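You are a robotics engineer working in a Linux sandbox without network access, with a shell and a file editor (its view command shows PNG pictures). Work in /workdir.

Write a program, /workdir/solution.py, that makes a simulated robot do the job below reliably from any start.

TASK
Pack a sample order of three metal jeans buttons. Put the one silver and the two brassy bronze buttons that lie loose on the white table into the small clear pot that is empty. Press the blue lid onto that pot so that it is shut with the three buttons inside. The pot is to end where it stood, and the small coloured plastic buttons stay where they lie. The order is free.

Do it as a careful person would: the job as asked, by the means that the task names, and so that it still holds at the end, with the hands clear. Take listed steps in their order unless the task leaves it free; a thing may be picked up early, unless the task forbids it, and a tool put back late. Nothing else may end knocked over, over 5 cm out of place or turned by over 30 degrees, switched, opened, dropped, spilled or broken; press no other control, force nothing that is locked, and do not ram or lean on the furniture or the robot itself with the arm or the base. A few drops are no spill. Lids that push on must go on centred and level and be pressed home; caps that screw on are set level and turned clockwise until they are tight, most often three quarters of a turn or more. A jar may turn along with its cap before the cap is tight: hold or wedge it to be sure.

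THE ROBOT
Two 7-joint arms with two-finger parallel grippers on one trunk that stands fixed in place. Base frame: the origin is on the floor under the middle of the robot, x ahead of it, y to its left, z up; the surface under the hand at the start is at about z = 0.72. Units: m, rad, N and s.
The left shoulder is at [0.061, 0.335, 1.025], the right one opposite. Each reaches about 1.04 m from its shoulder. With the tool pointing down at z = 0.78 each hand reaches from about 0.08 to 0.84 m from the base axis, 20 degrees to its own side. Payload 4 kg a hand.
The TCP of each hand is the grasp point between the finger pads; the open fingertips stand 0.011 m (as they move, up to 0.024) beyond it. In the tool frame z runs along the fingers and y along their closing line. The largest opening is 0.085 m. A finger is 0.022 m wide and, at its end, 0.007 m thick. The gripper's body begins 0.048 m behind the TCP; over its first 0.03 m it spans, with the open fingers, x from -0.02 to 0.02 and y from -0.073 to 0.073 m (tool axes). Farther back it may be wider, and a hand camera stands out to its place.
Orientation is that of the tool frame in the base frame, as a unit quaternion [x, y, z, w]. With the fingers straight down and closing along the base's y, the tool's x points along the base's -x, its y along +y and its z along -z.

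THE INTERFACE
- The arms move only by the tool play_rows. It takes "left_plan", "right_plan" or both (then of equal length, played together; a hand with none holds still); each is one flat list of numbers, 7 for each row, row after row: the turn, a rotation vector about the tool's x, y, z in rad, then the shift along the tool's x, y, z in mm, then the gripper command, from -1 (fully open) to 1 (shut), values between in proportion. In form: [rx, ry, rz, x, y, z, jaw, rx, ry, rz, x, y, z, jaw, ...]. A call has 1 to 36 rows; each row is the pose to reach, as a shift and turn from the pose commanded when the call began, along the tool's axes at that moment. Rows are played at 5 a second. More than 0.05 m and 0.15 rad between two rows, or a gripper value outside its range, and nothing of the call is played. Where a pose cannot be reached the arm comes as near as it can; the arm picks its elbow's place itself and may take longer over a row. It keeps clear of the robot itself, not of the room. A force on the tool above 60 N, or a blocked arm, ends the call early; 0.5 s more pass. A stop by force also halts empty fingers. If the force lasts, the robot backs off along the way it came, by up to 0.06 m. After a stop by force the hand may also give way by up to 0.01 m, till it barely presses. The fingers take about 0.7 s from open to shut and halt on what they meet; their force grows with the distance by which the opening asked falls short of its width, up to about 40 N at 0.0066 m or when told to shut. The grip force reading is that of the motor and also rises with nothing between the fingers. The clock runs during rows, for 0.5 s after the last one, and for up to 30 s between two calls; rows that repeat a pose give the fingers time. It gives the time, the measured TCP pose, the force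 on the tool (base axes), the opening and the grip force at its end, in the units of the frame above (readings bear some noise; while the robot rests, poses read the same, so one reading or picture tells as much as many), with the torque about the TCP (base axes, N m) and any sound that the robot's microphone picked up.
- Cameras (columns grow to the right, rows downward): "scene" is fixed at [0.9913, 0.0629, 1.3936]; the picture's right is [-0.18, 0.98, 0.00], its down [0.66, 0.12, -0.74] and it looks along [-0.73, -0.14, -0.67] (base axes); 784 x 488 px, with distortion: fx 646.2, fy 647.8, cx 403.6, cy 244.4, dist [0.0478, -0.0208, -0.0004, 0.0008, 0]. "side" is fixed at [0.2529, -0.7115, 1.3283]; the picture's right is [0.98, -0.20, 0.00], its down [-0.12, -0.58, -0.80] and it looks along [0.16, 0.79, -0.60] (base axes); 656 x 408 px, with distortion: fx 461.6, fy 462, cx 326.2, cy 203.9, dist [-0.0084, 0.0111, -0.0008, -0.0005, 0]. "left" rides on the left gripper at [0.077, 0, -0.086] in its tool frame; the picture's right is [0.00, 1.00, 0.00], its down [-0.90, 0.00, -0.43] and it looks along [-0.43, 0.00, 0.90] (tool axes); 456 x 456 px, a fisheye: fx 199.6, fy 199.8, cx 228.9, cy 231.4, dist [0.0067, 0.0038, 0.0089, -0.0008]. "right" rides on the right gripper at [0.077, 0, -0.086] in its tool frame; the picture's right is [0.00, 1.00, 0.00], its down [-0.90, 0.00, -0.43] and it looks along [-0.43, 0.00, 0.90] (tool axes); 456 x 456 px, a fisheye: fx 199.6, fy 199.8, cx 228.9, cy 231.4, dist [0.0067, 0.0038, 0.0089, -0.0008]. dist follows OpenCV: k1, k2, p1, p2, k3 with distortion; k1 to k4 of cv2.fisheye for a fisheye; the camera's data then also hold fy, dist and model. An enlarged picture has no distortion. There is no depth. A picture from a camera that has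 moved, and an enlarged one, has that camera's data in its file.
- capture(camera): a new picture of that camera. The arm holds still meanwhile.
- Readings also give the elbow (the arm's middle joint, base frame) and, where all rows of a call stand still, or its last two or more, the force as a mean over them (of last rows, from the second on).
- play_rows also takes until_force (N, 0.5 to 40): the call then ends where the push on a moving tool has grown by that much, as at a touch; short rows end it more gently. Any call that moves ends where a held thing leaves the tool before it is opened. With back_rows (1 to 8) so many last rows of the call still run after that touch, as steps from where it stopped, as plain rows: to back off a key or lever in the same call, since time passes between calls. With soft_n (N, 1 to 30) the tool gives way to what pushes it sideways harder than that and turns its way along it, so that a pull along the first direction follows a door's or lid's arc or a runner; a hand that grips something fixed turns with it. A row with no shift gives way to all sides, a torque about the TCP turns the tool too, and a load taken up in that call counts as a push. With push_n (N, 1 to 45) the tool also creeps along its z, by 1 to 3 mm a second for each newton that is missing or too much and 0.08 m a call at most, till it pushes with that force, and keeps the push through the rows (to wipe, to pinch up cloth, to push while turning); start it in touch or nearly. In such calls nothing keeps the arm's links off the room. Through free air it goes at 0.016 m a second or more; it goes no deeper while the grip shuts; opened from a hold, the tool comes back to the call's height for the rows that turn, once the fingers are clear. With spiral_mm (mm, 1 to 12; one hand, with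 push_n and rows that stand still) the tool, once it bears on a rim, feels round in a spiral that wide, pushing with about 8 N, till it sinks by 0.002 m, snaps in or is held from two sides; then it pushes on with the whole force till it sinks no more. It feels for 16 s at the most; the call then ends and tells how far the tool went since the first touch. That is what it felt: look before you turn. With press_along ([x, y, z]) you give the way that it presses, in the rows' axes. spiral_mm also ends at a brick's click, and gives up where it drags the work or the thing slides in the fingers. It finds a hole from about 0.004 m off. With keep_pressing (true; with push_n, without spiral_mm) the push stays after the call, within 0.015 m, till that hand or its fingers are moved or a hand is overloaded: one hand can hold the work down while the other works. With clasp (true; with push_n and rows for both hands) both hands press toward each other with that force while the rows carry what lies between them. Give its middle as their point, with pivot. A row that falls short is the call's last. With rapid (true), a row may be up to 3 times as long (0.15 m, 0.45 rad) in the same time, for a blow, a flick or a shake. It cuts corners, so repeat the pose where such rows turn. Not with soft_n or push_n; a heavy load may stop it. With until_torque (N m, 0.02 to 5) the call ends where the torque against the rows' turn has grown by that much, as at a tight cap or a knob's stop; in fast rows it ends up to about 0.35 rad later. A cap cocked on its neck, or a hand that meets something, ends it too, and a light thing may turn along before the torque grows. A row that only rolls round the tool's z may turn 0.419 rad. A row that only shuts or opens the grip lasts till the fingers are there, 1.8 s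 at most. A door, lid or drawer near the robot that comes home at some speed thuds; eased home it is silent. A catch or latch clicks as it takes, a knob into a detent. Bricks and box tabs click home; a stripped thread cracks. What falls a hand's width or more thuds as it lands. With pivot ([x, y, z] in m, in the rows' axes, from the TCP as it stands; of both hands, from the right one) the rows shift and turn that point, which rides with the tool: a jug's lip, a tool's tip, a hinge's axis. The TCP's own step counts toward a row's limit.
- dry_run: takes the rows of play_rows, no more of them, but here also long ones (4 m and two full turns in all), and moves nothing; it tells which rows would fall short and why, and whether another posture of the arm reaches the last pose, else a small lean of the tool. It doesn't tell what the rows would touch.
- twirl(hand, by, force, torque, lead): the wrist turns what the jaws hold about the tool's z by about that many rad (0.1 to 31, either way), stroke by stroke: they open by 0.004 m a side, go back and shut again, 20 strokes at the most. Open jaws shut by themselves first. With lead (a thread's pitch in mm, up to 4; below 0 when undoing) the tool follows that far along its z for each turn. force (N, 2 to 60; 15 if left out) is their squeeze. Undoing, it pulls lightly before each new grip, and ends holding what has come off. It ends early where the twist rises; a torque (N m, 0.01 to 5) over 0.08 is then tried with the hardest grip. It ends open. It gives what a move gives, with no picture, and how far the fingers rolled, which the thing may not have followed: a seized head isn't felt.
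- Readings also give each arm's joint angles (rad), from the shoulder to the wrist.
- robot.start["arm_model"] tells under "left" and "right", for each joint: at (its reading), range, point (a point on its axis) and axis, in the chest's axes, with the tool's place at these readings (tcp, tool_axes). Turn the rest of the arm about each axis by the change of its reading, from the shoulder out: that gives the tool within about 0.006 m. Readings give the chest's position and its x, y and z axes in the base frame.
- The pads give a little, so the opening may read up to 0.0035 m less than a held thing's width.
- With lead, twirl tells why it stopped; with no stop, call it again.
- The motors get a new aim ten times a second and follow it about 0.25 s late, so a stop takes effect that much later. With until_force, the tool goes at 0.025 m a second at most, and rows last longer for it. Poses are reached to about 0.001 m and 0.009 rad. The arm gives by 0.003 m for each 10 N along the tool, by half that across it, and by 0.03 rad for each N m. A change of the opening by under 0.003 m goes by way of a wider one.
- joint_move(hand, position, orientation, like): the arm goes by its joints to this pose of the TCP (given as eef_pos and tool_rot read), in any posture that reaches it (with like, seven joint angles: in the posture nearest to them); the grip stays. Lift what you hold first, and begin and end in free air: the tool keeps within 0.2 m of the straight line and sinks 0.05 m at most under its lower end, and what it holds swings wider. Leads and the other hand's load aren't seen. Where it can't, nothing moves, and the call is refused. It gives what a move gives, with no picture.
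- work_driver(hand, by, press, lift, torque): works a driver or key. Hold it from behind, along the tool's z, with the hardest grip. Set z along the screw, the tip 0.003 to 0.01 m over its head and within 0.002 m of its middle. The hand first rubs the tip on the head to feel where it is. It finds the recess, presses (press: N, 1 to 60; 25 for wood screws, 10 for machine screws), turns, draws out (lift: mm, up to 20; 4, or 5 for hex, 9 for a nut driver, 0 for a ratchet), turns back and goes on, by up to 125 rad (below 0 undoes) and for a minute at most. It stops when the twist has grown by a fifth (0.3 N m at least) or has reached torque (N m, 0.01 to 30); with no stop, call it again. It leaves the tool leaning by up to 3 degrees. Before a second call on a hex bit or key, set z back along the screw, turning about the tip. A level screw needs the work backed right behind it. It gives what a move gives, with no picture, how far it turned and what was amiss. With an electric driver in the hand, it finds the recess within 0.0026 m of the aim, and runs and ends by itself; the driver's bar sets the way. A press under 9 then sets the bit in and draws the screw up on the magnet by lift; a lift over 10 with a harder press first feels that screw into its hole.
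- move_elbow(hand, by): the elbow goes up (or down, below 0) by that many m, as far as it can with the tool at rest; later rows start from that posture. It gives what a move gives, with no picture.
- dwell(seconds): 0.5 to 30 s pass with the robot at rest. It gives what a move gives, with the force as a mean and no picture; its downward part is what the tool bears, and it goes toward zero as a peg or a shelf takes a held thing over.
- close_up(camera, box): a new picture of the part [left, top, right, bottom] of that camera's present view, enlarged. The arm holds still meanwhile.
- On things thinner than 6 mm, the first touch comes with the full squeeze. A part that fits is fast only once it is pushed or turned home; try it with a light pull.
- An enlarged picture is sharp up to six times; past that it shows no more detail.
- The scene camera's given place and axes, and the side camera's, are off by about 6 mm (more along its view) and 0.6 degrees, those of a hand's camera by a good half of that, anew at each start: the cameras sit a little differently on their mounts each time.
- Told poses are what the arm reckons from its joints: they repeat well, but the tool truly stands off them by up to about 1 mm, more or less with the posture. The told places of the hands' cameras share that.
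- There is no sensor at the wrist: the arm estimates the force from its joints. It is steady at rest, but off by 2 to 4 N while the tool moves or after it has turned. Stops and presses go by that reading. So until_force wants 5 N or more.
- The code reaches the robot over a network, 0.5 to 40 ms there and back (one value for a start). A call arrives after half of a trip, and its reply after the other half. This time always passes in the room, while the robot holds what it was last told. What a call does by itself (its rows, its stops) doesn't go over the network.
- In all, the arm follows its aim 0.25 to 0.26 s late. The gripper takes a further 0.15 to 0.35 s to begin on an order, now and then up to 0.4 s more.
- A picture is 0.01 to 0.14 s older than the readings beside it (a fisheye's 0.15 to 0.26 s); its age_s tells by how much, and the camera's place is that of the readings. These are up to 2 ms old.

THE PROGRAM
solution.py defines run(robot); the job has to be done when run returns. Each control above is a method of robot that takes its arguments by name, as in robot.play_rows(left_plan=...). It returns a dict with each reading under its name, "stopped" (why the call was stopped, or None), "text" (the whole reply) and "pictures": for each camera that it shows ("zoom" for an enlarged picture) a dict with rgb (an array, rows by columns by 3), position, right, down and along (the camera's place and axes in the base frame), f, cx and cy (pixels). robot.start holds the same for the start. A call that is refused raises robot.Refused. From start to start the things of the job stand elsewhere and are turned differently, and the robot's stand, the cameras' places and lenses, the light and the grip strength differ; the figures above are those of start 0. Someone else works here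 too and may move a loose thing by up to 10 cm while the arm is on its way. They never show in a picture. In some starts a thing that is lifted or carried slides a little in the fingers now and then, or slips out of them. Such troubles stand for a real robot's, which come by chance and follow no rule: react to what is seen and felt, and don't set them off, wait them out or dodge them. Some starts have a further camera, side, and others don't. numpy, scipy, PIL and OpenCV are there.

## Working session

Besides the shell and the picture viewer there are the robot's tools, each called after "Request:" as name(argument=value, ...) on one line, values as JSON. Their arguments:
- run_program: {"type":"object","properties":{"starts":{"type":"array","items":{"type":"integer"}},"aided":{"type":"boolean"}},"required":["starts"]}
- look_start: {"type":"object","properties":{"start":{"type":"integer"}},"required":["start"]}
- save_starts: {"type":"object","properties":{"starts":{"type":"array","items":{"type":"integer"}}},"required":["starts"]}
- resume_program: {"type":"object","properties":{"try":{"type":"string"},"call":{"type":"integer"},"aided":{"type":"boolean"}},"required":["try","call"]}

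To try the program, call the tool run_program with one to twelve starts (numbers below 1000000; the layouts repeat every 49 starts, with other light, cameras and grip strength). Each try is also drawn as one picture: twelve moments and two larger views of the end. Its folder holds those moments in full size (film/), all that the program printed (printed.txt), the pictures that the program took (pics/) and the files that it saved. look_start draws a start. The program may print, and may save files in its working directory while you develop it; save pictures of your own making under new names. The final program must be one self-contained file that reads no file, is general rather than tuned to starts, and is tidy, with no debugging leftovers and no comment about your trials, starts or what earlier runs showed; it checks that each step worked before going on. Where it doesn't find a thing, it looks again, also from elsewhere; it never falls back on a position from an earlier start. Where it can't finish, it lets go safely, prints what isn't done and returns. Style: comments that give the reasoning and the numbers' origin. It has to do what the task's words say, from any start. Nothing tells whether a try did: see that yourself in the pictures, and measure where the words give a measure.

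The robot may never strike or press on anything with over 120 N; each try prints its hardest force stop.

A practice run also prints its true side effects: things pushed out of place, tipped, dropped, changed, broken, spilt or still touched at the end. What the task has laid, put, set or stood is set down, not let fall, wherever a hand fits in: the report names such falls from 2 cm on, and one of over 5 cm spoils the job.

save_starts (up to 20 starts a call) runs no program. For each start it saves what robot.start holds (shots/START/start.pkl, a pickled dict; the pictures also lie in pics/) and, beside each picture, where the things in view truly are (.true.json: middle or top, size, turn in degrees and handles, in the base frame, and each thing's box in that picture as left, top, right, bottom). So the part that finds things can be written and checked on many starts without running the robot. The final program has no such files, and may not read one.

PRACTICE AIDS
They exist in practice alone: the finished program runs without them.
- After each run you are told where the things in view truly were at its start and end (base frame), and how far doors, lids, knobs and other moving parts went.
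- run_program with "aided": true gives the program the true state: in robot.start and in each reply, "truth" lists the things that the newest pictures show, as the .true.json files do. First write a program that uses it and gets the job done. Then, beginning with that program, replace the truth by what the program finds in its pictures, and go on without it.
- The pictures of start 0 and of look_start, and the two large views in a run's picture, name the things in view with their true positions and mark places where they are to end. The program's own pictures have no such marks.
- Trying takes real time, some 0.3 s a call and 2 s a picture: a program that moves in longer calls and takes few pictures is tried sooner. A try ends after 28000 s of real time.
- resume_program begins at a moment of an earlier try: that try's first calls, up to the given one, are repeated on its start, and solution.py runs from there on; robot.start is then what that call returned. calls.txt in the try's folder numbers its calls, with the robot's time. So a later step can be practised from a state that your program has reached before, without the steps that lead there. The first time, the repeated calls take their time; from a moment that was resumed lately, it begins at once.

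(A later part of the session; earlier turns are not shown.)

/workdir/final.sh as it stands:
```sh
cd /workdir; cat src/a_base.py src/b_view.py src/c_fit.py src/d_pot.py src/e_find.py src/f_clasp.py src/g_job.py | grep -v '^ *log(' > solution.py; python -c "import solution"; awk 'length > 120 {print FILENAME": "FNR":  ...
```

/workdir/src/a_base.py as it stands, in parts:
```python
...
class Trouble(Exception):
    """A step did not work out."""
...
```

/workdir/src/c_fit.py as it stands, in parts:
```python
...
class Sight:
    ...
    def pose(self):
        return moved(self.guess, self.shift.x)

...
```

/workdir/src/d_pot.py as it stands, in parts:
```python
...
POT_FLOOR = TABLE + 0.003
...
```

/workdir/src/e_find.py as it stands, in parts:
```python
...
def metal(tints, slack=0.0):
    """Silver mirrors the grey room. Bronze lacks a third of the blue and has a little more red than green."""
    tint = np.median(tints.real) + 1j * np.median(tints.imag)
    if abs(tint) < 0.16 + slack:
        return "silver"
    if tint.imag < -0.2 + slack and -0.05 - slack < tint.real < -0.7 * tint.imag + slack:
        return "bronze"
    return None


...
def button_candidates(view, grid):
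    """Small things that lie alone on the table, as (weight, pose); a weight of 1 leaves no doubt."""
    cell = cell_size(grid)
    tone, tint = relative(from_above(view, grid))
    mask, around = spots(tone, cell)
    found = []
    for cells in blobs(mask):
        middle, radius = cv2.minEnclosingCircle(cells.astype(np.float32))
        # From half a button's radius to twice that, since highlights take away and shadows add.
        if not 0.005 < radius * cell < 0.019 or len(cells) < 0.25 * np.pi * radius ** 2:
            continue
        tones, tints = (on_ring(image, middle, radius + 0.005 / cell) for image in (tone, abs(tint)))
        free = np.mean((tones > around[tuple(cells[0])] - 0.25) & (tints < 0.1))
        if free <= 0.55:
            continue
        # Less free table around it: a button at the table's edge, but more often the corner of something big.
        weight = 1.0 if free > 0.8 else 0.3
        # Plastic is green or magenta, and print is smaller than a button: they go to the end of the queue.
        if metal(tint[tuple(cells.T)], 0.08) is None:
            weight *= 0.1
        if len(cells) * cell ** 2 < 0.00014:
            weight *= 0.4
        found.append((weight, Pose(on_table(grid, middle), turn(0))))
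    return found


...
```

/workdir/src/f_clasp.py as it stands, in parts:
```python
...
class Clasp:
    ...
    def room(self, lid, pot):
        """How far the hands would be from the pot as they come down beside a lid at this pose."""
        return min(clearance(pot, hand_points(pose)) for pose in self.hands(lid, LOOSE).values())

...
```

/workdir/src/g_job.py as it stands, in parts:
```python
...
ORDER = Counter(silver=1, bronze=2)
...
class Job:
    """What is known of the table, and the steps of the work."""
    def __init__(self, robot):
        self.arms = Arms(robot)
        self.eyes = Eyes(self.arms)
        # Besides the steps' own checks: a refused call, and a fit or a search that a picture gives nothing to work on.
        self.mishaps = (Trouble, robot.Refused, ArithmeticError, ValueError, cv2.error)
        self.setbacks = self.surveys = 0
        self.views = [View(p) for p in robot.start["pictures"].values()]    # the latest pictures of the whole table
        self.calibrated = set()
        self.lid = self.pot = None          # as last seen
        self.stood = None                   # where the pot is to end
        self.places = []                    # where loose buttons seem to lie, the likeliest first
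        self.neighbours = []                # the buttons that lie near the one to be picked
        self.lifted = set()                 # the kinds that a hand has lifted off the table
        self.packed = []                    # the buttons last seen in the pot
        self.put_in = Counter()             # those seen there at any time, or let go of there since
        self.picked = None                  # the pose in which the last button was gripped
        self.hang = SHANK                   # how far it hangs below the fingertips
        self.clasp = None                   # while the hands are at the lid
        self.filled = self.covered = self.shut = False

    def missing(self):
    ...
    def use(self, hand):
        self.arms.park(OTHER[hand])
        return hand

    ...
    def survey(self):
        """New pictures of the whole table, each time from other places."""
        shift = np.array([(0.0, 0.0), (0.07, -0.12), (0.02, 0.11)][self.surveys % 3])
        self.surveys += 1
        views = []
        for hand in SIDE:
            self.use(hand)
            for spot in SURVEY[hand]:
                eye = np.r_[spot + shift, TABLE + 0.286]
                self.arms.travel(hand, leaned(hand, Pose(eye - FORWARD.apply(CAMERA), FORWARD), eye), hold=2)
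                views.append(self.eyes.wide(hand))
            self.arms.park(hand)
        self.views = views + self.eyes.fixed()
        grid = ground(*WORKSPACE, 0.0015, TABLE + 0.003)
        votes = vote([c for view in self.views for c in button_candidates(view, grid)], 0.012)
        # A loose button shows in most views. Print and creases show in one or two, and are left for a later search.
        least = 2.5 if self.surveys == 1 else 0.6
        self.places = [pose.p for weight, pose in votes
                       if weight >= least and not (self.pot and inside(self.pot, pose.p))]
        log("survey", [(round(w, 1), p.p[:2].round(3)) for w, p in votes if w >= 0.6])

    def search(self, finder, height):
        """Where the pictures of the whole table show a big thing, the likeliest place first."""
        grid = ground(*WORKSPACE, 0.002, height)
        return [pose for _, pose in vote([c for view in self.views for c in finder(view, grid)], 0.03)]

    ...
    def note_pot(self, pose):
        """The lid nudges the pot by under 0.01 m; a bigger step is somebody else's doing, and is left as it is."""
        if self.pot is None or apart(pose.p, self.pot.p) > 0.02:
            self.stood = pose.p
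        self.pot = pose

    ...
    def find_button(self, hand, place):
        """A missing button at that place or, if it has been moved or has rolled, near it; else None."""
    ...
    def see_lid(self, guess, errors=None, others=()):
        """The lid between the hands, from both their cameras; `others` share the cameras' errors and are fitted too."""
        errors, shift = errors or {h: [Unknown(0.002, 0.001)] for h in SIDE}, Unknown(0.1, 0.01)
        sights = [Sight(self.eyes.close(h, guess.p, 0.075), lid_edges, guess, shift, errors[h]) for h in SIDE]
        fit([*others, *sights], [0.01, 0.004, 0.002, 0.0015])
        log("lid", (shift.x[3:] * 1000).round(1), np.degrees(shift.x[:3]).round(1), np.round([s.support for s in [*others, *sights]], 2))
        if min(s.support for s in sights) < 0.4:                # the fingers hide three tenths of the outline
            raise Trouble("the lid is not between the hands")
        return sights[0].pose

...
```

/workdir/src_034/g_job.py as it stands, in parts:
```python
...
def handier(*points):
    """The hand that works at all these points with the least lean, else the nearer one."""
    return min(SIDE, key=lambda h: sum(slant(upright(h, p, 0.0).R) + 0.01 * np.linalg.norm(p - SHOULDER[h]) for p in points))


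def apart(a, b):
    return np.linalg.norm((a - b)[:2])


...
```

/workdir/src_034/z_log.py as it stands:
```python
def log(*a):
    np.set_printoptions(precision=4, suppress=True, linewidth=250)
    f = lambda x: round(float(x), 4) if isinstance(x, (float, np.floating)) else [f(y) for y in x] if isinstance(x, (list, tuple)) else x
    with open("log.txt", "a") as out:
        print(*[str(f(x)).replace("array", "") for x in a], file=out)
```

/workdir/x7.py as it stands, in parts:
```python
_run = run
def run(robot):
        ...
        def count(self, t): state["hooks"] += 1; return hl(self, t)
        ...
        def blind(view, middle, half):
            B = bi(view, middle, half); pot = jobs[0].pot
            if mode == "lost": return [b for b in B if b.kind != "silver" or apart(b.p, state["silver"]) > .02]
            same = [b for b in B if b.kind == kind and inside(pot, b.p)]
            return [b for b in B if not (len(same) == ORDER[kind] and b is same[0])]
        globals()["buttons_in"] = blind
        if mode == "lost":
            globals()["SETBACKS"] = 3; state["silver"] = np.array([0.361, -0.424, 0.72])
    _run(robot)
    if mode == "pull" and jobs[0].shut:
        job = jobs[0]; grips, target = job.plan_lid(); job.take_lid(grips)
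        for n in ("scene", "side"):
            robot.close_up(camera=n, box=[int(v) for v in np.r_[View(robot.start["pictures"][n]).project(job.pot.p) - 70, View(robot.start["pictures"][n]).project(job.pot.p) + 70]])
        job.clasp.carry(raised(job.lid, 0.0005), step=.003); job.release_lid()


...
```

```bash
cd /workdir && python - <<'EOF'
def rep(old,new):
    global s
    assert s.count(old)==1,old
    s=s.replace(old,new)
p='src/e_find.py'; s=open(p).read()
rep('''    """Silver mirrors the grey room. Bronze lacks a third of the blue and has a little more red than green."""
''','''    """Silver mirrors the grey room. Bronze has a little more red than green, and -0.45 of blue; amber plastic -2."""
''')
rep("    if tint.imag < -0.2 + slack and","    if -0.9 < tint.imag < -0.2 + slack and")
rep("# Plastic is green or magenta, and print","# Plastic is strongly coloured, and print")
open(p,'w').write(s)
p='src/g_job.py'; s=open(p).read()
rep('''        # A loose button shows in most views. Print and creases show in one or two, and are left for a later search.
        least = 2.5 if self.surveys == 1 else 0.6
''','''        # A loose button shows in most views, and print or a crease in one or two. Those places are tried only when a
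        # button is still at large after the first search.
        least = 0.6 if self.surveys > 1 and ORDER - self.put_in else 2.5
''')
rep('''        """The lid nudges the pot by under 0.01 m; a bigger step is somebody else's doing, and is left as it is."""
        if self.pot is None or apart(pose.p, self.pot.p) > 0.02:
''','''        """A step of over 0.02 m is somebody else's doing and is left as it is, unless a lost lid may have made it."""
        if self.pot is None or (apart(pose.p, self.pot.p) > 0.02 and not self.lid_lost):
''')
rep('''        self.clasp = None                   # while the hands are at the lid
''','''        self.clasp = None                   # while the hands are at the lid
        self.lid_lost = False               # whether it has ever got away from them
''')
rep('''            raise Trouble("the lid is not between the hands")
''','''            self.lid_lost = self.lid_lost or self.clasp is not None
            raise Trouble("the lid is not between the hands")
''')
open(p,'w').write(s)
p='x7.py'; s=open(p).read()
a=s.index("MODES =")
s=s[:a]+'MODES = {20: "drop_40_0", 22: "hidden", 27: "drop_50_10", 24: "drop_30_-25", 15: "drop_55_-15", 9: "lost2"}\n'
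rep("    _run(robot)\n",'''    if mode == "lost2":
        # every place that a survey ever suggests is visited, with both kinds still wanted; nothing is picked
        def tour(self):
            for k in range(3):
                self.surveys = max(self.surveys, 1); self.survey()
                for place in self.places[3:]:
                    hand = self.use(handier(place, np.r_[self.pot.p[:2], POT_FLOOR]))
                    log("FOUND", self.find_button(hand, place))
            self.shut = True
        Job.pack_button = tour
    _run(robot)
''')
s=s.replace('9: "lost2"','9: "lost2", 10: "lost2"')
open(p,'w').write(s)
EOF
sh final.sh | grep -v "unused local"; sh build.sh x7.py
```

```text
undefined h top
undefined s top
unused run
dups []
attrs missing set()
```

Request:
run_program(starts=[20,22,27,24,15,9,10])

```text
start 20: the program ran to its end; ended at 843 s after 719 calls; force stops 0; side effects: none; picture: runs/038_start20/film.png
truly, at the start (base frame, m): 20 mm jeans button middle [0.334, -0.088, 0.724], turned -140.0 degrees; stock pot middle [0.617, -0.294, 0.742], turned -147.0 degrees; 17 mm bronze jeans button middle [0.297, -0.051, 0.724], turned -112.0 degrees; 17 mm bronze jeans button middle [0.431, -0.259, 0.724], turned -177.0 degrees; pot lid middle [0.52, 0.15, 0.725], turned 90.0 degrees; folded cloth middle [0.588, -0.538, 0.722], its own corners [[0.712, -0.656, 0.721], [0.712, -0.413, 0.721], [0.646, -0.412, 0.722], [0.637, -0.664, 0.721]], 61% lying open; marker cap middle [0.665, 0.06, 0.73], turned 80.0 degrees; 17 mm jeans button middle [0.73, -0.569, 0.73], turned 29.0 degrees; 14 mm shank button middle [0.736, -0.556, 0.727], turned -129.0 degrees; 14 mm shank button middle [0.727, -0.604, 0.737], turned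 13.0 degrees; 20 mm copper jeans button middle [0.743, -0.587, 0.733], turned -21.0 degrees; packing slip middle [0.67, 0.145, 0.72], its own corners [[0.707, 0.093, 0.72], [0.707, 0.197, 0.72], [0.633, 0.197, 0.72], [0.633, 0.093, 0.72]], 100% lying open; 13 mm shank button middle [0.7, -0.21, 0.723], turned 140.0 degrees; 14 mm shank button middle [0.735, -0.621, 0.741], turned -64.0 degrees; 20 mm bronze jeans button middle [0.757, -0.564, 0.728], turned -31.0 degrees; 17 mm jeans button middle [0.737, -0.628, 0.737], turned -100.0 degrees
truly, at the end (base frame, m): 20 mm jeans button middle [0.334, -0.088, 0.724], turned -140.0 degrees; stock pot middle [0.65, -0.278, 0.742], turned -156.0 degrees; 17 mm bronze jeans button middle [0.297, -0.051, 0.724], turned -112.0 degrees; 17 mm bronze jeans button middle [0.431, -0.259, 0.724], turned -177.0 degrees; pot lid middle [0.586, -0.321, 0.749], turned 120.0 degrees; folded cloth middle [0.588, -0.538, 0.722], its own corners [[0.712, -0.656, 0.721], [0.712, -0.413, 0.721], [0.646, -0.412, 0.722], [0.637, -0.664, 0.721]], 61% lying open; big tub lid middle [0.305, -0.75, 0.725], turned 90.0 degrees
Setback: the lid is not between the hands
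Setback: the lid is not between the hands
Setback: the pot is not to be seen
Setback: there is no room for the hands at the lid
Setback: the pot is not to be seen
Setback: there is no room for the hands at the lid
Setback: the pot is not to be seen
Setback: there is no room for the hands at the lid
Setback: the pot is not to be seen
Setback: there is no room for the hands at the lid
Setback: the pot is not to be seen
Setback: there is no room for the hands at the lid
Setback: the pot is not to be seen
Setback: there is no room for the hands at the lid
Setback: the pot is not to be seen
Setback: there is no room for the hands at the lid
Setback: the pot is not to be seen
Setback: there is no room for the hands at the lid
Setback: the pot is not to be seen
Setback: there is no room for the hands at the lid
Setback: the pot is not to be seen
Setback: there is no room for the hands at the lid
Setback: the pot is not to be seen
Setback: there is no room for the hands at the lid
Setback: the pot is not to be seen
Setback: there is no room for the hands at the lid
Setback: the pot is not to be seen
Setback: there is no room for the hands at the lid
Setback: the pot is not to be seen
Setback: there is no room for the hands at the lid
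Setback: the pot is not to be seen
Setback: there is no room for the hands at the lid
Setback: the pot is not to be seen
Setback: there is no room for the hands at the lid
Setback: the pot is not to be seen
Setback: there is no room for the hands at the lid
Setback: the pot is not to be seen
Setback: there is no room for the hands at the lid
Setback: the pot is not to be seen
Setback: there is no room for the hands at the lid
Setback: the pot is not to be seen
Not done: the three buttons are in the pot, but the lid is not pressed onto it.

start 22: the program ran to its end; ended at 346 s after 237 calls; force stops 0; side effects: none; picture: runs/038_start22/film.png
truly, at the start (base frame, m): 20 mm jeans button middle [0.26, -0.057, 0.724], turned -177.0 degrees; stock pot middle [0.565, -0.179, 0.742], turned 126.0 degrees; 17 mm bronze jeans button middle [0.42, 0.108, 0.724], turned 82.0 degrees; 17 mm bronze jeans button middle [0.397, -0.248, 0.724], turned -18.0 degrees; pot lid middle [0.52, 0.2, 0.725], turned 90.0 degrees; marker cap middle [0.665, 0.11, 0.73], turned 80.0 degrees; folded cloth middle [0.588, -0.488, 0.722], its own corners [[0.712, -0.606, 0.721], [0.712, -0.363, 0.721], [0.646, -0.362, 0.722], [0.637, -0.614, 0.721]], 61% lying open; marker pen middle [0.714, 0.103, 0.729], turned 80.0 degrees; packing slip middle [0.67, 0.195, 0.72], its own corners [[0.707, 0.143, 0.72], [0.707, 0.247, 0.72], [0.633, 0.247, 0.72], [0.633, 0.143, 0.72]], 100% lying open; 20 mm bronze jeans button middle [0.787, 0.036, 0.727], turned -98.0 degrees; 20 mm bronze jeans button middle [0.787, 0.014, 0.727], turned -150.0 degrees; sorting pot middle [0.805, 0.025, 0.742], turned 84.0 degrees; 20 mm copper jeans button middle [0.743, -0.537, 0.733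], turned -21.0 degrees; 20 mm bronze jeans button middle [0.757, -0.514, 0.728], turned -31.0 degrees; 20 mm bronze jeans button middle [0.805, 0.025, 0.727], turned 104.0 degrees; big button tub middle [0.786, -0.53, 0.764], turned 89.0 degrees
truly, at the end (base frame, m): 20 mm jeans button middle [0.546, -0.19, 0.727], turned -143.0 degrees; stock pot middle [0.565, -0.179, 0.742], turned 125.0 degrees; 17 mm bronze jeans button middle [0.583, -0.165, 0.727], turned 116.0 degrees; 17 mm bronze jeans button middle [0.563, -0.178, 0.727], turned -46.0 degrees; folded cloth middle [0.588, -0.488, 0.722], its own corners [[0.712, -0.606, 0.721], [0.712, -0.363, 0.721], [0.646, -0.362, 0.722], [0.637, -0.614, 0.721]], 61% lying open; big tub lid middle [0.305, -0.7, 0.725], turned 90.0 degrees; pot lid middle [0.565, -0.179, 0.764], turned 125.0 degrees
Setback: stopped in row 11 (right hand): the held thing left the tool; the commanded pose is now the measured one
Done: the three buttons are in the pot, the lid has snapped shut, and the pot is 1 mm from where it stood.

start 27: the program ran to its end; ended at 319 s after 221 calls; force stops 0; side effects: none; picture: runs/038_start27/film.png
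truly, at the start (base frame, m): 20 mm jeans button middle [0.419, -0.149, 0.724], turned -161.0 degrees; stock pot middle [0.55, -0.272, 0.742], turned 38.0 degrees; 17 mm bronze jeans button middle [0.398, -0.258, 0.724], turned 154.0 degrees; 17 mm bronze jeans button middle [0.273, -0.067, 0.724], turned -162.0 degrees; folded cloth middle [0.588, -0.538, 0.722], its own corners [[0.712, -0.656, 0.721], [0.712, -0.413, 0.721], [0.646, -0.412, 0.722], [0.637, -0.664, 0.721]], 61% lying open; pot lid middle [0.52, 0.15, 0.725], turned 90.0 degrees; 14 mm shank button middle [0.736, -0.556, 0.727], turned -129.0 degrees; 17 mm jeans button middle [0.73, -0.569, 0.73], turned 29.0 degrees; 14 mm shank button middle [0.727, -0.604, 0.737], turned 13.0 degrees; 20 mm copper jeans button middle [0.743, -0.587, 0.733], turned -21.0 degrees; 14 mm shank button middle [0.735, -0.586, 0.728], turned 173.0 degrees; 14 mm shank button middle [0.733, -0.602, 0.731], turned -169.0 degrees; 20 mm bronze jeans button middle [0.757, -0.564, 0.728], turned -31.0 degrees; 14 mm shank button middle [0.735, -0.621, 0.741], turned -64.0 degrees; 17 mm jeans button middle [0.729, -0.613, 0.728], turned 179.0 degrees; 17 mm jeans button middle [0.752, -0.577, 0.729], turned -68.0 degrees
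truly, at the end (base frame, m): 20 mm jeans button middle [0.419, -0.149, 0.724], turned -161.0 degrees; stock pot middle [0.549, -0.271, 0.742], turned 38.0 degrees; 17 mm bronze jeans button middle [0.398, -0.258, 0.724], turned 154.0 degrees; 17 mm bronze jeans button middle [0.273, -0.067, 0.724], turned -162.0 degrees; pot lid middle [0.549, -0.271, 0.764], turned 128.0 degrees; folded cloth middle [0.588, -0.538, 0.722], its own corners [[0.712, -0.656, 0.721], [0.712, -0.413, 0.721], [0.646, -0.412, 0.722], [0.637, -0.664, 0.721]], 61% lying open; big tub lid middle [0.305, -0.75, 0.725], turned 90.0 degrees
Setback: the lid is not between the hands
Setback: the lid is not between the hands
Setback: the pot is not to be seen
Done: the three buttons are in the pot, the lid has snapped shut, and the pot is 1 mm from where it stood.

start 24: the program ran to its end; ended at 308 s after 221 calls; force stops 0; side effects: none; picture: runs/038_start24/film.png
truly, at the start (base frame, m): 20 mm jeans button middle [0.431, -0.328, 0.724], turned -166.0 degrees; stock pot middle [0.624, -0.309, 0.742], turned -119.0 degrees; 17 mm bronze jeans button middle [0.376, 0.05, 0.724], turned 121.0 degrees; 17 mm bronze jeans button middle [0.306, -0.076, 0.724], turned 177.0 degrees; pot lid middle [0.52, 0.1, 0.725], turned 90.0 degrees; folded cloth middle [0.588, -0.588, 0.722], its own corners [[0.712, -0.706, 0.721], [0.712, -0.463, 0.721], [0.646, -0.462, 0.722], [0.637, -0.714, 0.721]], 61% lying open; 13 mm shank button middle [0.7, -0.26, 0.723], turned 140.0 degrees; marker cap middle [0.665, 0.01, 0.73], turned 80.0 degrees; packing slip middle [0.67, 0.095, 0.72], its own corners [[0.707, 0.043, 0.72], [0.707, 0.147, 0.72], [0.633, 0.147, 0.72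], [0.633, 0.043, 0.72]], 100% lying open; 14 mm shank button middle [0.79, -0.404, 0.723], turned 172.0 degrees
truly, at the end (base frame, m): 20 mm jeans button middle [0.431, -0.328, 0.724], turned -166.0 degrees; stock pot middle [0.623, -0.308, 0.742], turned -118.0 degrees; 17 mm bronze jeans button middle [0.376, 0.05, 0.724], turned 121.0 degrees; 17 mm bronze jeans button middle [0.306, -0.076, 0.724], turned 177.0 degrees; pot lid middle [0.623, -0.308, 0.764], turned 61.0 degrees; folded cloth middle [0.588, -0.588, 0.722], its own corners [[0.712, -0.706, 0.721], [0.712, -0.463, 0.721], [0.646, -0.462, 0.722], [0.637, -0.714, 0.721]], 61% lying open; big tub lid middle [0.305, -0.8, 0.725], turned 90.0 degrees
Setback: the lid is not between the hands
Setback: the lid is not between the hands
Setback: the pot is not to be seen
Done: the three buttons are in the pot, the lid has snapped shut, and the pot is 2 mm from where it stood.

start 15: the program ran to its end; ended at 384 s after 291 calls; force stops 0; side effects: none; picture: runs/038_start15/film.png
truly, at the start (base frame, m): 20 mm jeans button middle [0.437, -0.497, 0.724], turned -142.0 degrees; stock pot middle [0.637, -0.125, 0.742], turned -77.0 degrees; 17 mm bronze jeans button middle [0.336, -0.029, 0.724], turned 76.0 degrees; 17 mm bronze jeans button middle [0.317, -0.229, 0.724], turned -111.0 degrees; pot lid middle [0.52, 0.1, 0.725], turned 90.0 degrees; marker cap middle [0.665, 0.01, 0.73], turned 80.0 degrees; packing slip middle [0.67, 0.095, 0.72], its own corners [[0.707, 0.043, 0.72], [0.707, 0.147, 0.72], [0.633, 0.147, 0.72], [0.633, 0.043, 0.72]], 100% lying open; folded cloth middle [0.588, -0.588, 0.722], its own corners [[0.712, -0.706, 0.721], [0.712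, -0.463, 0.721], [0.646, -0.462, 0.722], [0.637, -0.714, 0.721]], 61% lying open; marker pen middle [0.714, 0.003, 0.729], turned 80.0 degrees; 13 mm shank button middle [0.7, -0.26, 0.723], turned 140.0 degrees; 14 mm shank button middle [0.79, -0.404, 0.723], turned 172.0 degrees; 14 mm shank button middle [0.736, -0.606, 0.727], turned -129.0 degrees; 17 mm jeans button middle [0.73, -0.619, 0.73], turned 29.0 degrees; 14 mm shank button middle [0.725, -0.637, 0.73], turned -75.0 degrees; 14 mm shank button middle [0.738, -0.623, 0.726], turned 162.0 degrees; 20 mm copper jeans button middle [0.743, -0.637, 0.733], turned -21.0 degrees
truly, at the end (base frame, m): 20 mm jeans button middle [0.437, -0.497, 0.724], turned -142.0 degrees; stock pot middle [0.639, -0.123, 0.742], turned -76.0 degrees; 17 mm bronze jeans button middle [0.336, -0.029, 0.724], turned 76.0 degrees; 17 mm bronze jeans button middle [0.317, -0.229, 0.724], turned -111.0 degrees; folded cloth middle [0.588, -0.588, 0.722], its own corners [[0.712, -0.706, 0.721], [0.712, -0.463, 0.721], [0.646, -0.462, 0.722], [0.637, -0.714, 0.721]], 61% lying open; big tub lid middle [0.305, -0.8, 0.725], turned 90.0 degrees
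Setback: the lid is not between the hands
Setback: the lid is not between the hands
Setback: the pot is not to be seen
Setback: the lid is not to be seen
Setback: the pot is not to be seen
Setback: the lid is not to be seen
Setback: the pot is not to be seen
Done: the three buttons are in the pot, the lid has snapped shut, and the pot is 1 mm from where it stood.

start 9: the program ran to its end; ended at 274 s after 189 calls; force stops 0; side effects: none; picture: runs/038_start9/film.png
truly, at the start (base frame, m): 20 mm jeans button middle [0.338, -0.09, 0.724], turned -88.0 degrees; stock pot middle [0.59, -0.249, 0.742], turned 146.0 degrees; 17 mm bronze jeans button middle [0.261, -0.06, 0.724], turned 60.0 degrees; 17 mm bronze jeans button middle [0.377, -0.135, 0.724], turned -75.0 degrees; folded cloth middle [0.638, -0.488, 0.722], its own corners [[0.762, -0.606, 0.721], [0.762, -0.363, 0.721], [0.696, -0.362, 0.722], [0.687, -0.614, 0.721]], 61% lying open; pot lid middle [0.57, 0.2, 0.725], turned 90.0 degrees; marker cap middle [0.715, 0.11, 0.73], turned 80.0 degrees; packing slip middle [0.72, 0.195, 0.72], its own corners [[0.757, 0.143, 0.72], [0.757, 0.247, 0.72], [0.683, 0.247, 0.72], [0.683, 0.143, 0.72]], 100% lying open; marker pen middle [0.764, 0.103, 0.729], turned 80.0 degrees; big button tub middle [0.836, -0.53, 0.764], turned 89.0 degrees; 17 mm jeans button middle [0.833, -0.513, 0.728], turned -23.0 degrees; 14 mm shank button middle [0.84, -0.304, 0.723], turned 172.0 degrees; 13 mm shank button middle [0.75, -0.16, 0.723], turned 140.0 degrees; 17 mm jeans button middle [0.858, -0.56, 0.741], turned 8.0 degrees; 20 mm bronze jeans button middle [0.837, 0.036, 0.727], turned -98.0 degrees; big tub lid middle [0.355, -0.7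, 0.725], turned 90.0 degrees
truly, at the end (base frame, m): 20 mm jeans button middle [0.338, -0.09, 0.724], turned -88.0 degrees; stock pot middle [0.59, -0.249, 0.742], turned 146.0 degrees; 17 mm bronze jeans button middle [0.261, -0.06, 0.724], turned 60.0 degrees; 17 mm bronze jeans button middle [0.377, -0.135, 0.724], turned -75.0 degrees; big tub lid middle [0.355, -0.7, 0.725], turned 90.0 degrees; folded cloth middle [0.638, -0.488, 0.722], its own corners [[0.762, -0.606, 0.721], [0.762, -0.363, 0.721], [0.696, -0.362, 0.722], [0.687, -0.614, 0.721]], 61% lying open; pot lid middle [0.57, 0.2, 0.725], turned 90.0 degrees
truly, parts that move: digital scale tare button slides from 0 (shut) to 2 (open) mm: -0 at the start, -0 to -0 on the way, -0 at the end
Done: the three buttons are in the pot, the lid has snapped shut, and the pot is 450 mm from where it stood.

start 10: the program ran to its end; ended at 228 s after 170 calls; force stops 0; side effects: none; picture: runs/038_start10/film.png
truly, at the start (base frame, m): 20 mm jeans button middle [0.325, 0.067, 0.724], turned -75.0 degrees; stock pot middle [0.517, -0.022, 0.742], turned -36.0 degrees; 17 mm bronze jeans button middle [0.388, 0.015, 0.724], turned 58.0 degrees; 17 mm bronze jeans button middle [0.306, -0.233, 0.724], turned 153.0 degrees; pot lid middle [0.52, 0.25, 0.725], turned 90.0 degrees; marker cap middle [0.665, 0.16, 0.73], turned 80.0 degrees; packing slip middle [0.67, 0.245, 0.72], its own corners [[0.707, 0.193, 0.72], [0.707, 0.297, 0.72], [0.633, 0.297, 0.72], [0.633, 0.193, 0.72]], 100% lying open; 13 mm shank button middle [0.7, -0.11, 0.723], turned 140.0 degrees; folded cloth middle [0.588, -0.438, 0.722], its own corners [[0.712, -0.556, 0.721], [0.712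, -0.313, 0.721], [0.646, -0.312, 0.722], [0.637, -0.564, 0.721]], 61% lying open; marker pen middle [0.714, 0.153, 0.729], turned 80.0 degrees; 14 mm shank button middle [0.79, -0.254, 0.723], turned 172.0 degrees; 20 mm bronze jeans button middle [0.787, 0.086, 0.727], turned -98.0 degrees; ink pad middle [0.8, 0.245, 0.728], turned 90.0 degrees; 14 mm shank button middle [0.736, -0.456, 0.727], turned -129.0 degrees; 20 mm bronze jeans button middle [0.787, 0.064, 0.727], turned -150.0 degrees; sorting pot middle [0.805, 0.075, 0.742], turned 84.0 degrees
truly, at the end (base frame, m): 20 mm jeans button middle [0.325, 0.067, 0.724], turned -75.0 degrees; stock pot middle [0.517, -0.022, 0.742], turned -36.0 degrees; 17 mm bronze jeans button middle [0.388, 0.015, 0.724], turned 58.0 degrees; 17 mm bronze jeans button middle [0.306, -0.233, 0.724], turned 153.0 degrees; big tub lid middle [0.305, -0.65, 0.725], turned 90.0 degrees; folded cloth middle [0.588, -0.438, 0.722], its own corners [[0.712, -0.556, 0.721], [0.712, -0.313, 0.721], [0.646, -0.312, 0.722], [0.637, -0.564, 0.721]], 61% lying open; pot lid middle [0.52, 0.25, 0.725], turned 90.0 degrees; 14 mm shank button middle [0.725, -0.487, 0.73], turned -75.0 degrees; 14 mm shank button middle [0.727, -0.504, 0.737], turned 13.0 degrees; packing slip middle [0.67, 0.245, 0.72], its own corners [[0.707, 0.193, 0.72], [0.707, 0.297, 0.72], [0.633, 0.297, 0.72], [0.633, 0.193, 0.72]], 100% lying open; 17 mm jeans button middle [0.73, -0.469, 0.73], turned 29.0 degrees
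Done: the three buttons are in the pot, the lid has snapped shut, and the pot is 272 mm from where it stood.
```

```bash
cd /workdir; tail -3 solution.py | cut -c1-160; sed -n 5,24p runs/038_start20/log.txt | cut -c1-260; echo == 15; sed -n 5,40p runs/038_start15/log.txt | cut -c1-200; for s in 9 10; do echo "== tour $s"; grep -c "^FOUND" runs/038_start$s/log.txt; grep "^FOUND" runs/038_start$s/log.txt | grep -v None | cut -c1-120; done; echo == 22; grep -E "^survey|^button|^packed" runs/038_start22/log.txt | cut -c1-170
```

```text
MODES = {20: "drop_40_0", 22: "hidden", 27: "drop_50_10", 24: "drop_30_-25", 15: "drop_55_-15", 9: "lost2", 10: "lost2"}
pot right [[([ 0.6169, -0.2926]), 33.1, 1.0], [([ 0.6169, -0.2926]), 33.1, 1.0]] 1.0
room [0.5194 0.1505 0.72  ] 0.1853 0.2471
lid [-0.3 -0.1  0.5] [-0.   0.1  0.1] [0.83 0.81]
lid [ 0.9 -0.2 -0.2] [ 0.4 -0.1  0. ] [0.71 0.71]
DROPPED
lid [ 0.  -2.   2.5] [-0.6 -0.2 -0.1] [0.4  0.31 0.01 0.  ]
SETBACK the lid is not between the hands
lid [-0.  -1.7  2.1] [-0.5 -0.1 -0.1] [0.01 0.  ]
SETBACK the lid is not between the hands
pot right [[([ 0.6145, -0.2935]), 27.0, 0.4329]] 0.4329
pot right [[([ 0.6494, -0.2762]), 24.9, 0.6707], [([ 0.6649, -0.2688]), 25.6, 0.378], [([ 0.6494, -0.2762]), 24.9, 0.6707]] 0.6707
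pot left [[([ 0.6161, -0.2952]), 29.9, 0.378], [([ 0.6495, -0.2775]), 24.6, 0.7012]] 0.7012
pot left [[([ 0.6495, -0.2776]), 24.6, 0.7012], [([ 0.6495, -0.2776]), 24.6, 0.7012]] 0.7012
SETBACK the pot is not to be seen
survey [[6.0, ([ 0.432, -0.255])], [3.8, ([ 0.335, -0.086])], [3.0, ([ 0.299, -0.05 ])], [1.0, ([ 0.227, -0.065])], [1.0, ([ 0.227, -0.014])], [1.0, ([ 0.503, -0.343])], [1.0, ([ 0.225, -0.319])], [1.0, ([ 0.224, -0.265])], [1.0, ([ 0.224, -0.513])], [1.0, ([ 
loose lid [ 0.5879 -0.3201  0.7453] [  9.9116 -27.2162  29.0339] [1.0, 0.9783, 1.0]
room [ 0.5879 -0.3201  0.7453] 28.942 0.0028
SETBACK there is no room for the hands at the lid
pot right [[([ 0.6144, -0.293 ]), 26.8, 0.3415], [([ 0.6491, -0.276 ]), 24.8, 0.4634], [([ 0.6331, -0.2834]), 24.8, 0.4817]] 0.4817
pot right [[([ 0.6488, -0.2762]), 24.8, 0.7012], [([ 0.6488, -0.2762]), 24.8, 0.6829], [([ 0.6668, -0.2676]), 26.2, 0.3902], [([ 0.6332, -0.2834]), 24.8, 0.4695]] 0.7012
== 15
pot right [[([ 0.6299, -0.1302]), 13.3, 0.6646], [([ 0.6383, -0.1244]), 13.3, 0.9817]] 0.9817
room [0.5196 0.1003 0.72  ] 0.4033 0.0724
lid [0.9 0.  0.7] [ 0.1  0.2 -0.1] [0.83 0.8 ]
lid [ 0.8 -0.8  0.1] [ 1.3  0.1 -0.1] [0.7 0.7]
DROPPED
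lid [-12.6  -1.7   0.8] [ 0.2 -0.  -1. ] [0.6  0.59 0.03 0.  ]
SETBACK the lid is not between the hands
lid [-12.7  -5.1   3. ] [ 0.8 -0.7  1.1] [0.02 0.  ]
SETBACK the lid is not between the hands
pot right [[([ 0.6384, -0.1247]), 13.3, 0.6524], [([ 0.6384, -0.1247]), 13.3, 0.6524]] 0.6524
pot right [[([ 0.6385, -0.1247]), 13.3, 0.6524], [([ 0.6386, -0.1247]), 13.3, 0.6524], [([ 0.6054, -0.1523]), -2.2, 0.2744]] 0.6524
pot left [[([ 0.6368, -0.1256]), 13.4, 0.628], [([ 0.6368, -0.1256]), 13.4, 0.628], [([ 0.6244, -0.1285]), 13.4, 0.439]] 0.628
pot left [[([ 0.6369, -0.1256]), 13.5, 0.6402], [([ 0.6369, -0.1256]), 13.5, 0.6402], [([ 0.6245, -0.1285]), 13.3, 0.4207]] 0.6402
SETBACK the pot is not to be seen
survey [[4.0, ([ 0.32 , -0.227])], [4.0, ([ 0.44 , -0.494])], [3.0, ([ 0.337, -0.029])], [1.0, ([ 0.225, -0.068])], [1.0, ([ 0.227, -0.016])], [1.0, ([ 0.786, -0.086])], [1.0, ([ 0.23 , -0.266])], [1.
SETBACK the lid is not to be seen
pot right [[([ 0.6381, -0.1245]), 13.3, 0.6524], [([ 0.6381, -0.1245]), 13.3, 0.6524], [([ 0.6583, -0.1516]), 14.5, 0.2927], [([ 0.613 , -0.1575]), -2.8, 0.4085]] 0.6524
pot right [[([ 0.6383, -0.1243]), 13.2, 0.6524], [([ 0.6383, -0.1243]), 13.3, 0.6524], [([ 0.659, -0.153]), 16.2, 0.4512]] 0.6524
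pot left [[([ 0.6369, -0.125 ]), 13.4, 0.6585], [([ 0.6369, -0.125 ]), 13.5, 0.6585], [([ 0.6243, -0.1279]), 13.1, 0.5]] 0.6585
pot left [[([ 0.6369, -0.1251]), 13.4, 0.6524], [([ 0.6369, -0.1251]), 13.4, 0.6524], [([ 0.6243, -0.1281]), 13.3, 0.4756]] 0.6524
SETBACK the pot is not to be seen
survey [[4.3, ([ 0.339, -0.026])], [4.0, ([ 0.321, -0.226])], [3.0, ([ 0.443, -0.494])], [1.0, ([0.457, 0.132])], [1.0, ([ 0.434, -0.504])], [0.8, ([0.686, 0.063])], [0.8, ([0.435, 0.261])], [0.8, ([0
SETBACK the lid is not to be seen
pot right [[([ 0.6387, -0.1249]), 13.3, 0.6646], [([ 0.6387, -0.1249]), 13.2, 0.6646]] 0.6646
pot right [[([ 0.6388, -0.1251]), 13.2, 0.6646], [([ 0.6388, -0.1251]), 13.2, 0.6646], [([ 0.6074, -0.16  ]), 16.1, 0.4268]] 0.6646
pot left [[([ 0.6372, -0.1252]), 13.3, 0.622], [([ 0.6371, -0.1252]), 13.3, 0.622], [([ 0.664 , -0.1187]), 13.5, 0.5793], [([ 0.6317, -0.1049]), -5.8, 0.2927]] 0.622
pot left [[([ 0.6371, -0.1254]), 13.4, 0.6037], [([ 0.6371, -0.1254]), 13.4, 0.6037], [([ 0.6637, -0.119 ]), 14.1, 0.6402], [([ 0.6212, -0.1011]), -20.5, 0.4634]] 0.6402
SETBACK the pot is not to be seen
survey [[5.0, ([ 0.321, -0.227])], [5.0, ([ 0.337, -0.027])], [4.3, ([ 0.441, -0.495])], [1.2, ([0.654, 0.133])], [1.0, ([0.434, 0.076])]]
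loose lid [ 0.5794 -0.1491  0.7479] [  5.9138 -34.3193  18.5048] [1.0, 1.0, 1.0]
room [ 0.5794 -0.1491  0.7479] 19.0432 0.0217
lid [ 1.5 -0.7  0.9] [-0.2 -0.4  0.1] [0.58 0.58]
lid [ 0.5 -0.7 -1.7] [-1.   0.2  0.3] [0.7  0.71]
lid [0.4 0.  0.4] [ 0.9  0.6 -0.6] [0.9  0.99 0.7  0.71]
lid [-0.6 -0.1 -0.3] [-0.2  0.7 -0.2] [0.99 0.98 0.45 0.44 0.65 0.71]
lid [ 0.5  0.1 -0.3] [-0.1  1.4  0.5] [0.7  0.71]
== tour 9
11
FOUND [([ 0.2618, -0.0594,  0.72  ]), 'bronze', False]
== tour 10
9
== 22
survey [[6.0, ([ 0.4  , -0.245])], [5.0, ([0.422, 0.108])], [4.8, ([ 0.264, -0.057])], [1.0, ([ 0.429, -0.087])], [1.0, ([ 0.425, -0.121])], [1.0, ([ 0.428, -0.385])], [1
button right [ 0.3998 -0.2447] [[([ 0.3984, -0.2481]), 'bronze', False]]
packed []
button right [0.422  0.1082] [[([0.4198, 0.108 ]), 'bronze', False]]
packed [['bronze', False]]
button right [ 0.2637 -0.0571] [[([ 0.2615, -0.0565]), 'silver', False]]
packed [['silver', False], ['bronze', False]]
button right [ 0.4978 -0.2248] [[([ 0.4912, -0.2326]), 'bronze', False]]
packed [['silver', False], ['bronze', False]]
survey [[3.0, ([ 0.568, -0.175])], [2.0, ([ 0.583, -0.164])], [1.2, ([ 0.547, -0.191])], [1.0, ([ 0.206, -0.224])], [1.0, ([ 0.556, -0.224])], [1.0, ([0.773, 0.1  ])], [1
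packed [['silver', False], ['bronze', False]]
```

View /workdir/runs/038_start20/film.png

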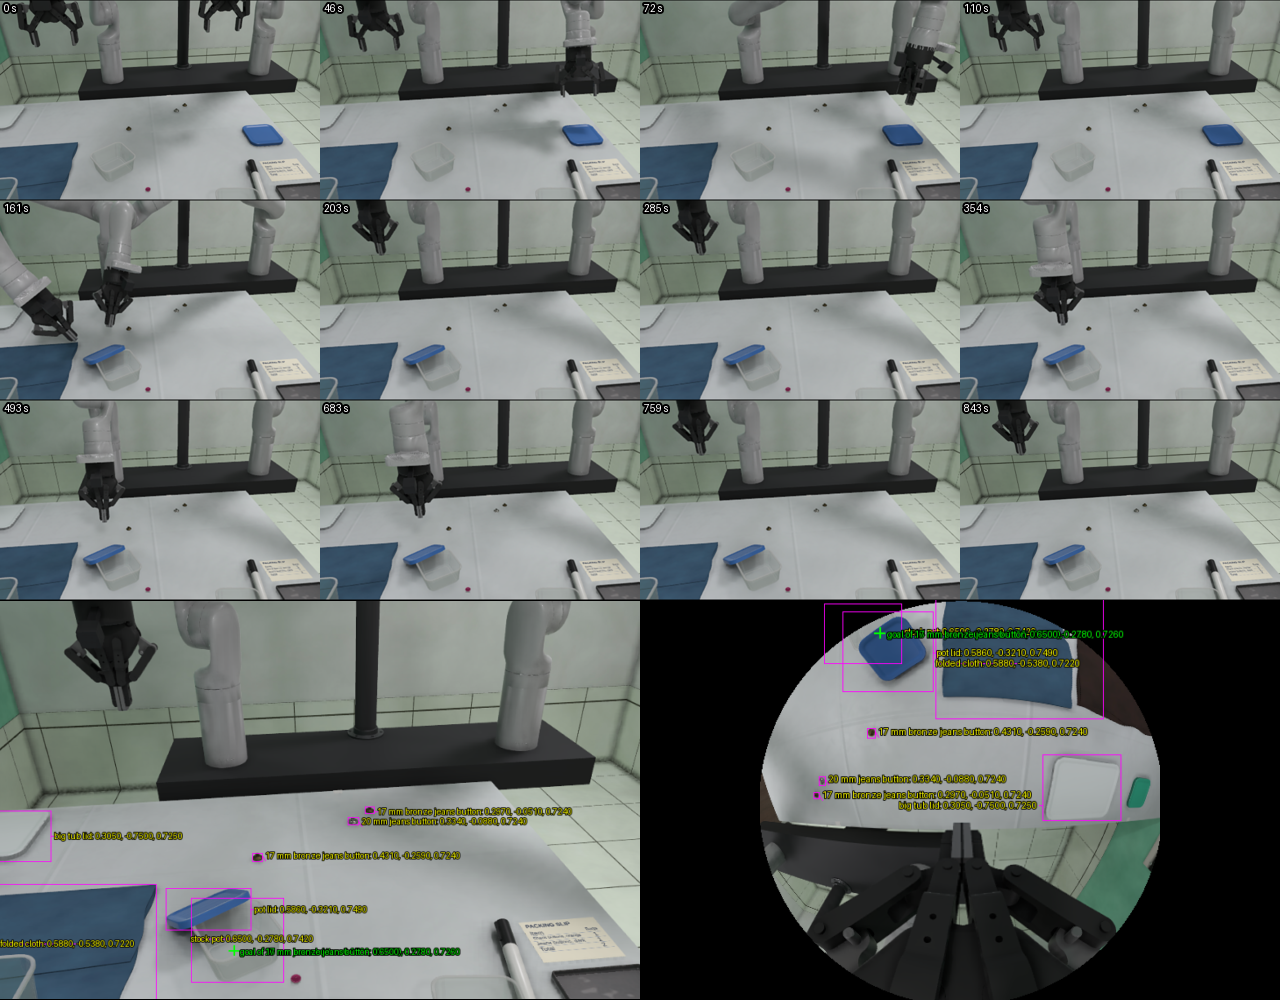

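```bash
cd /workdir && ls && wc -l src/* && cat final.sh build.sh && grep -n "def spot_pot" -A60 src/*.py | head -150
```

```text
best_026.py
best_035b.py
build.sh
cal.pkl
devlib.py
dv.py
e1.py
e2.py
e3.py
e4.py
e5.py
e6.py
e7.py
e8.py
final.sh
lint.py
mont.py
old_sol.py
pics
reach.py
runs
shots
showd.py
solution.py
src
src_034
start0
summ.py
t1.py
t10.py
t11.py
t12.py
t13.py
t14.py
t15.py
t16.py
t17.py
t18.py
t19.py
t2.py
t3.py
t4.py
t5.py
t6.py
t6b.out
t6b.py
t7.py
t8.py
t9.py
v
x1.py
x2.py
x2_built.py
x3.py
x4.py
x5.py
x6.py
x7.py
  269 src/a_base.py
   95 src/b_view.py
  147 src/c_fit.py
   47 src/d_pot.py
  247 src/e_find.py
  104 src/f_clasp.py
  587 src/g_job.py
    7 src/z_log.py
 1503 total
cd /workdir; cat src/a_base.py src/b_view.py src/c_fit.py src/d_pot.py src/e_find.py src/f_clasp.py src/g_job.py | grep -v '^ *log(' > solution.py; python -c "import solution"; awk 'length > 120 {print FILENAME": "FNR": "length}' solution.py; grep -n 'log(' solution.py | grep -v 'np.log('; python lint.py
cd /workdir; cat src/a_base.py src/b_view.py src/c_fit.py src/d_pot.py src/e_find.py src/f_clasp.py src/g_job.py src/z_log.py "$@" > solution.py; python -c "import solution"
src/g_job.py:147:    def spot_pot(self, hand, near):
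src/g_job.py-148-        """The rim from where the hand is now: about its last pose, else wherever a wide picture shows it nearby."""
src/g_job.py-149-        sight = self.sight_pot(hand, near)
src/g_job.py-150-        if sight.support < 0.85:
src/g_job.py-151-            found = pot_candidates(self.eyes.wide(hand), ground(near.p[:2], MOVED + 0.07, 0.0015, RIM))
src/g_job.py-152-            guess = best_near(found, near.p, MOVED)
src/g_job.py-153-            if guess:
src/g_job.py-154-                sight = max(sight, self.sight_pot(hand, guess), key=lambda s: s.support)
src/g_job.py-155-        return sight if sight.support > 0.75 else None          # more than three of its four sides
src/g_job.py-156-
src/g_job.py-157-    def measure_pot(self, near, first):
src/g_job.py-158-        """From above, with one hand and then the other: a camera may be too dazzled by the table to show the rim.
src/g_job.py-159-
src/g_job.py-160-        After a setback it looks from a little aside, where the highlights fall differently."""
src/g_job.py-161-        lean = [(0, 0), (0, -0.12), (0.12, 0), (-0.12, 0)][self.setbacks % 4]
src/g_job.py-162-        for hand in (first, OTHER[first]):
src/g_job.py-163-            yaw = bearing(hand, near.p) / 2
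src/g_job.py-164-            self.arms.travel(self.use(hand), viewpoint(hand, near.p, 0.19, yaw, lean), hold=2)
src/g_job.py-165-            sight = self.spot_pot(hand, near)
src/g_job.py-166-            if sight and apart(sight.pose.p, near.p) > 0.02:
src/g_job.py-167-                self.arms.travel(hand, viewpoint(hand, sight.pose.p, 0.19, yaw, lean), hold=2)
src/g_job.py-168-                sight = self.spot_pot(hand, sight.pose)
src/g_job.py-169-            if sight:
src/g_job.py-170-                return sight
src/g_job.py-171-        return None
src/g_job.py-172-
src/g_job.py-173-    def note_pot(self, pose):
src/g_job.py-174-        """A step of over 0.02 m is somebody else's doing and is left as it is, unless a lost lid may have made it."""
src/g_job.py-175-        if self.pot is None or (apart(pose.p, self.pot.p) > 0.02 and not self.lid_lost):
src/g_job.py-176-            self.stood = pose.p
src/g_job.py-177-        self.pot = pose
src/g_job.py-178-
src/g_job.py-179-    def find_pot(self):
src/g_job.py-180-        self.survey()
src/g_job.py-181-        for guess in self.search(pot_candidates, RIM)[:4]:
src/g_job.py-182-            sight = self.measure_pot(guess, handier(guess.p))
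src/g_job.py-183-            if sight and floor_is_bare(sight.view, sight.pose):
src/g_job.py-184-                self.note_pot(sight.pose)
src/g_job.py-185-                return
src/g_job.py-186-            if sight:                       # what lies in another pot is not loose
src/g_job.py-187-                self.places = [p for p in self.places if apart(p, sight.pose.p) > 0.06]
src/g_job.py-188-        raise Trouble("no empty pot is to be seen")
src/g_job.py-189-
src/g_job.py-190-    def inspect_pot(self, hand):
src/g_job.py-191-        """Where the pot is now, and what lies in it."""
src/g_job.py-192-        sight = self.measure_pot(self.pot, hand)
src/g_job.py-193-        if sight is None:
src/g_job.py-194-            raise Trouble("the pot is not to be seen")
src/g_job.py-195-        self.note_pot(sight.pose)
src/g_job.py-196-        # Glare in the pot may look like silver, so a kind counts only once a hand has lifted it.
src/g_job.py-197-        self.packed = [b for b in buttons_in(sight.view, self.pot.p, 0.045)
src/g_job.py-198-                       if inside(self.pot, b.p) and b.kind in self.lifted]
src/g_job.py-199-        self.put_in |= Counter(b.kind for b in self.packed)
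src/g_job.py-200-        self.filled = self.filled or not self.missing()
src/g_job.py-201-        log("packed", [(b.kind, b.tipped) for b in self.packed])
src/g_job.py-202-
src/g_job.py-203-    # ------------------------------------------------------------ the buttons
src/g_job.py-204-    def holds_button(self, hand):
src/g_job.py-205-        """The shank reads 0.006 and a cap 0.02 at most, where the fingers have been told to shut."""
src/g_job.py-206-        return self.arms.jaw[hand] > 0.9 and 0.004 < self.arms.opening(hand) < 0.023
src/g_job.py-207-
```

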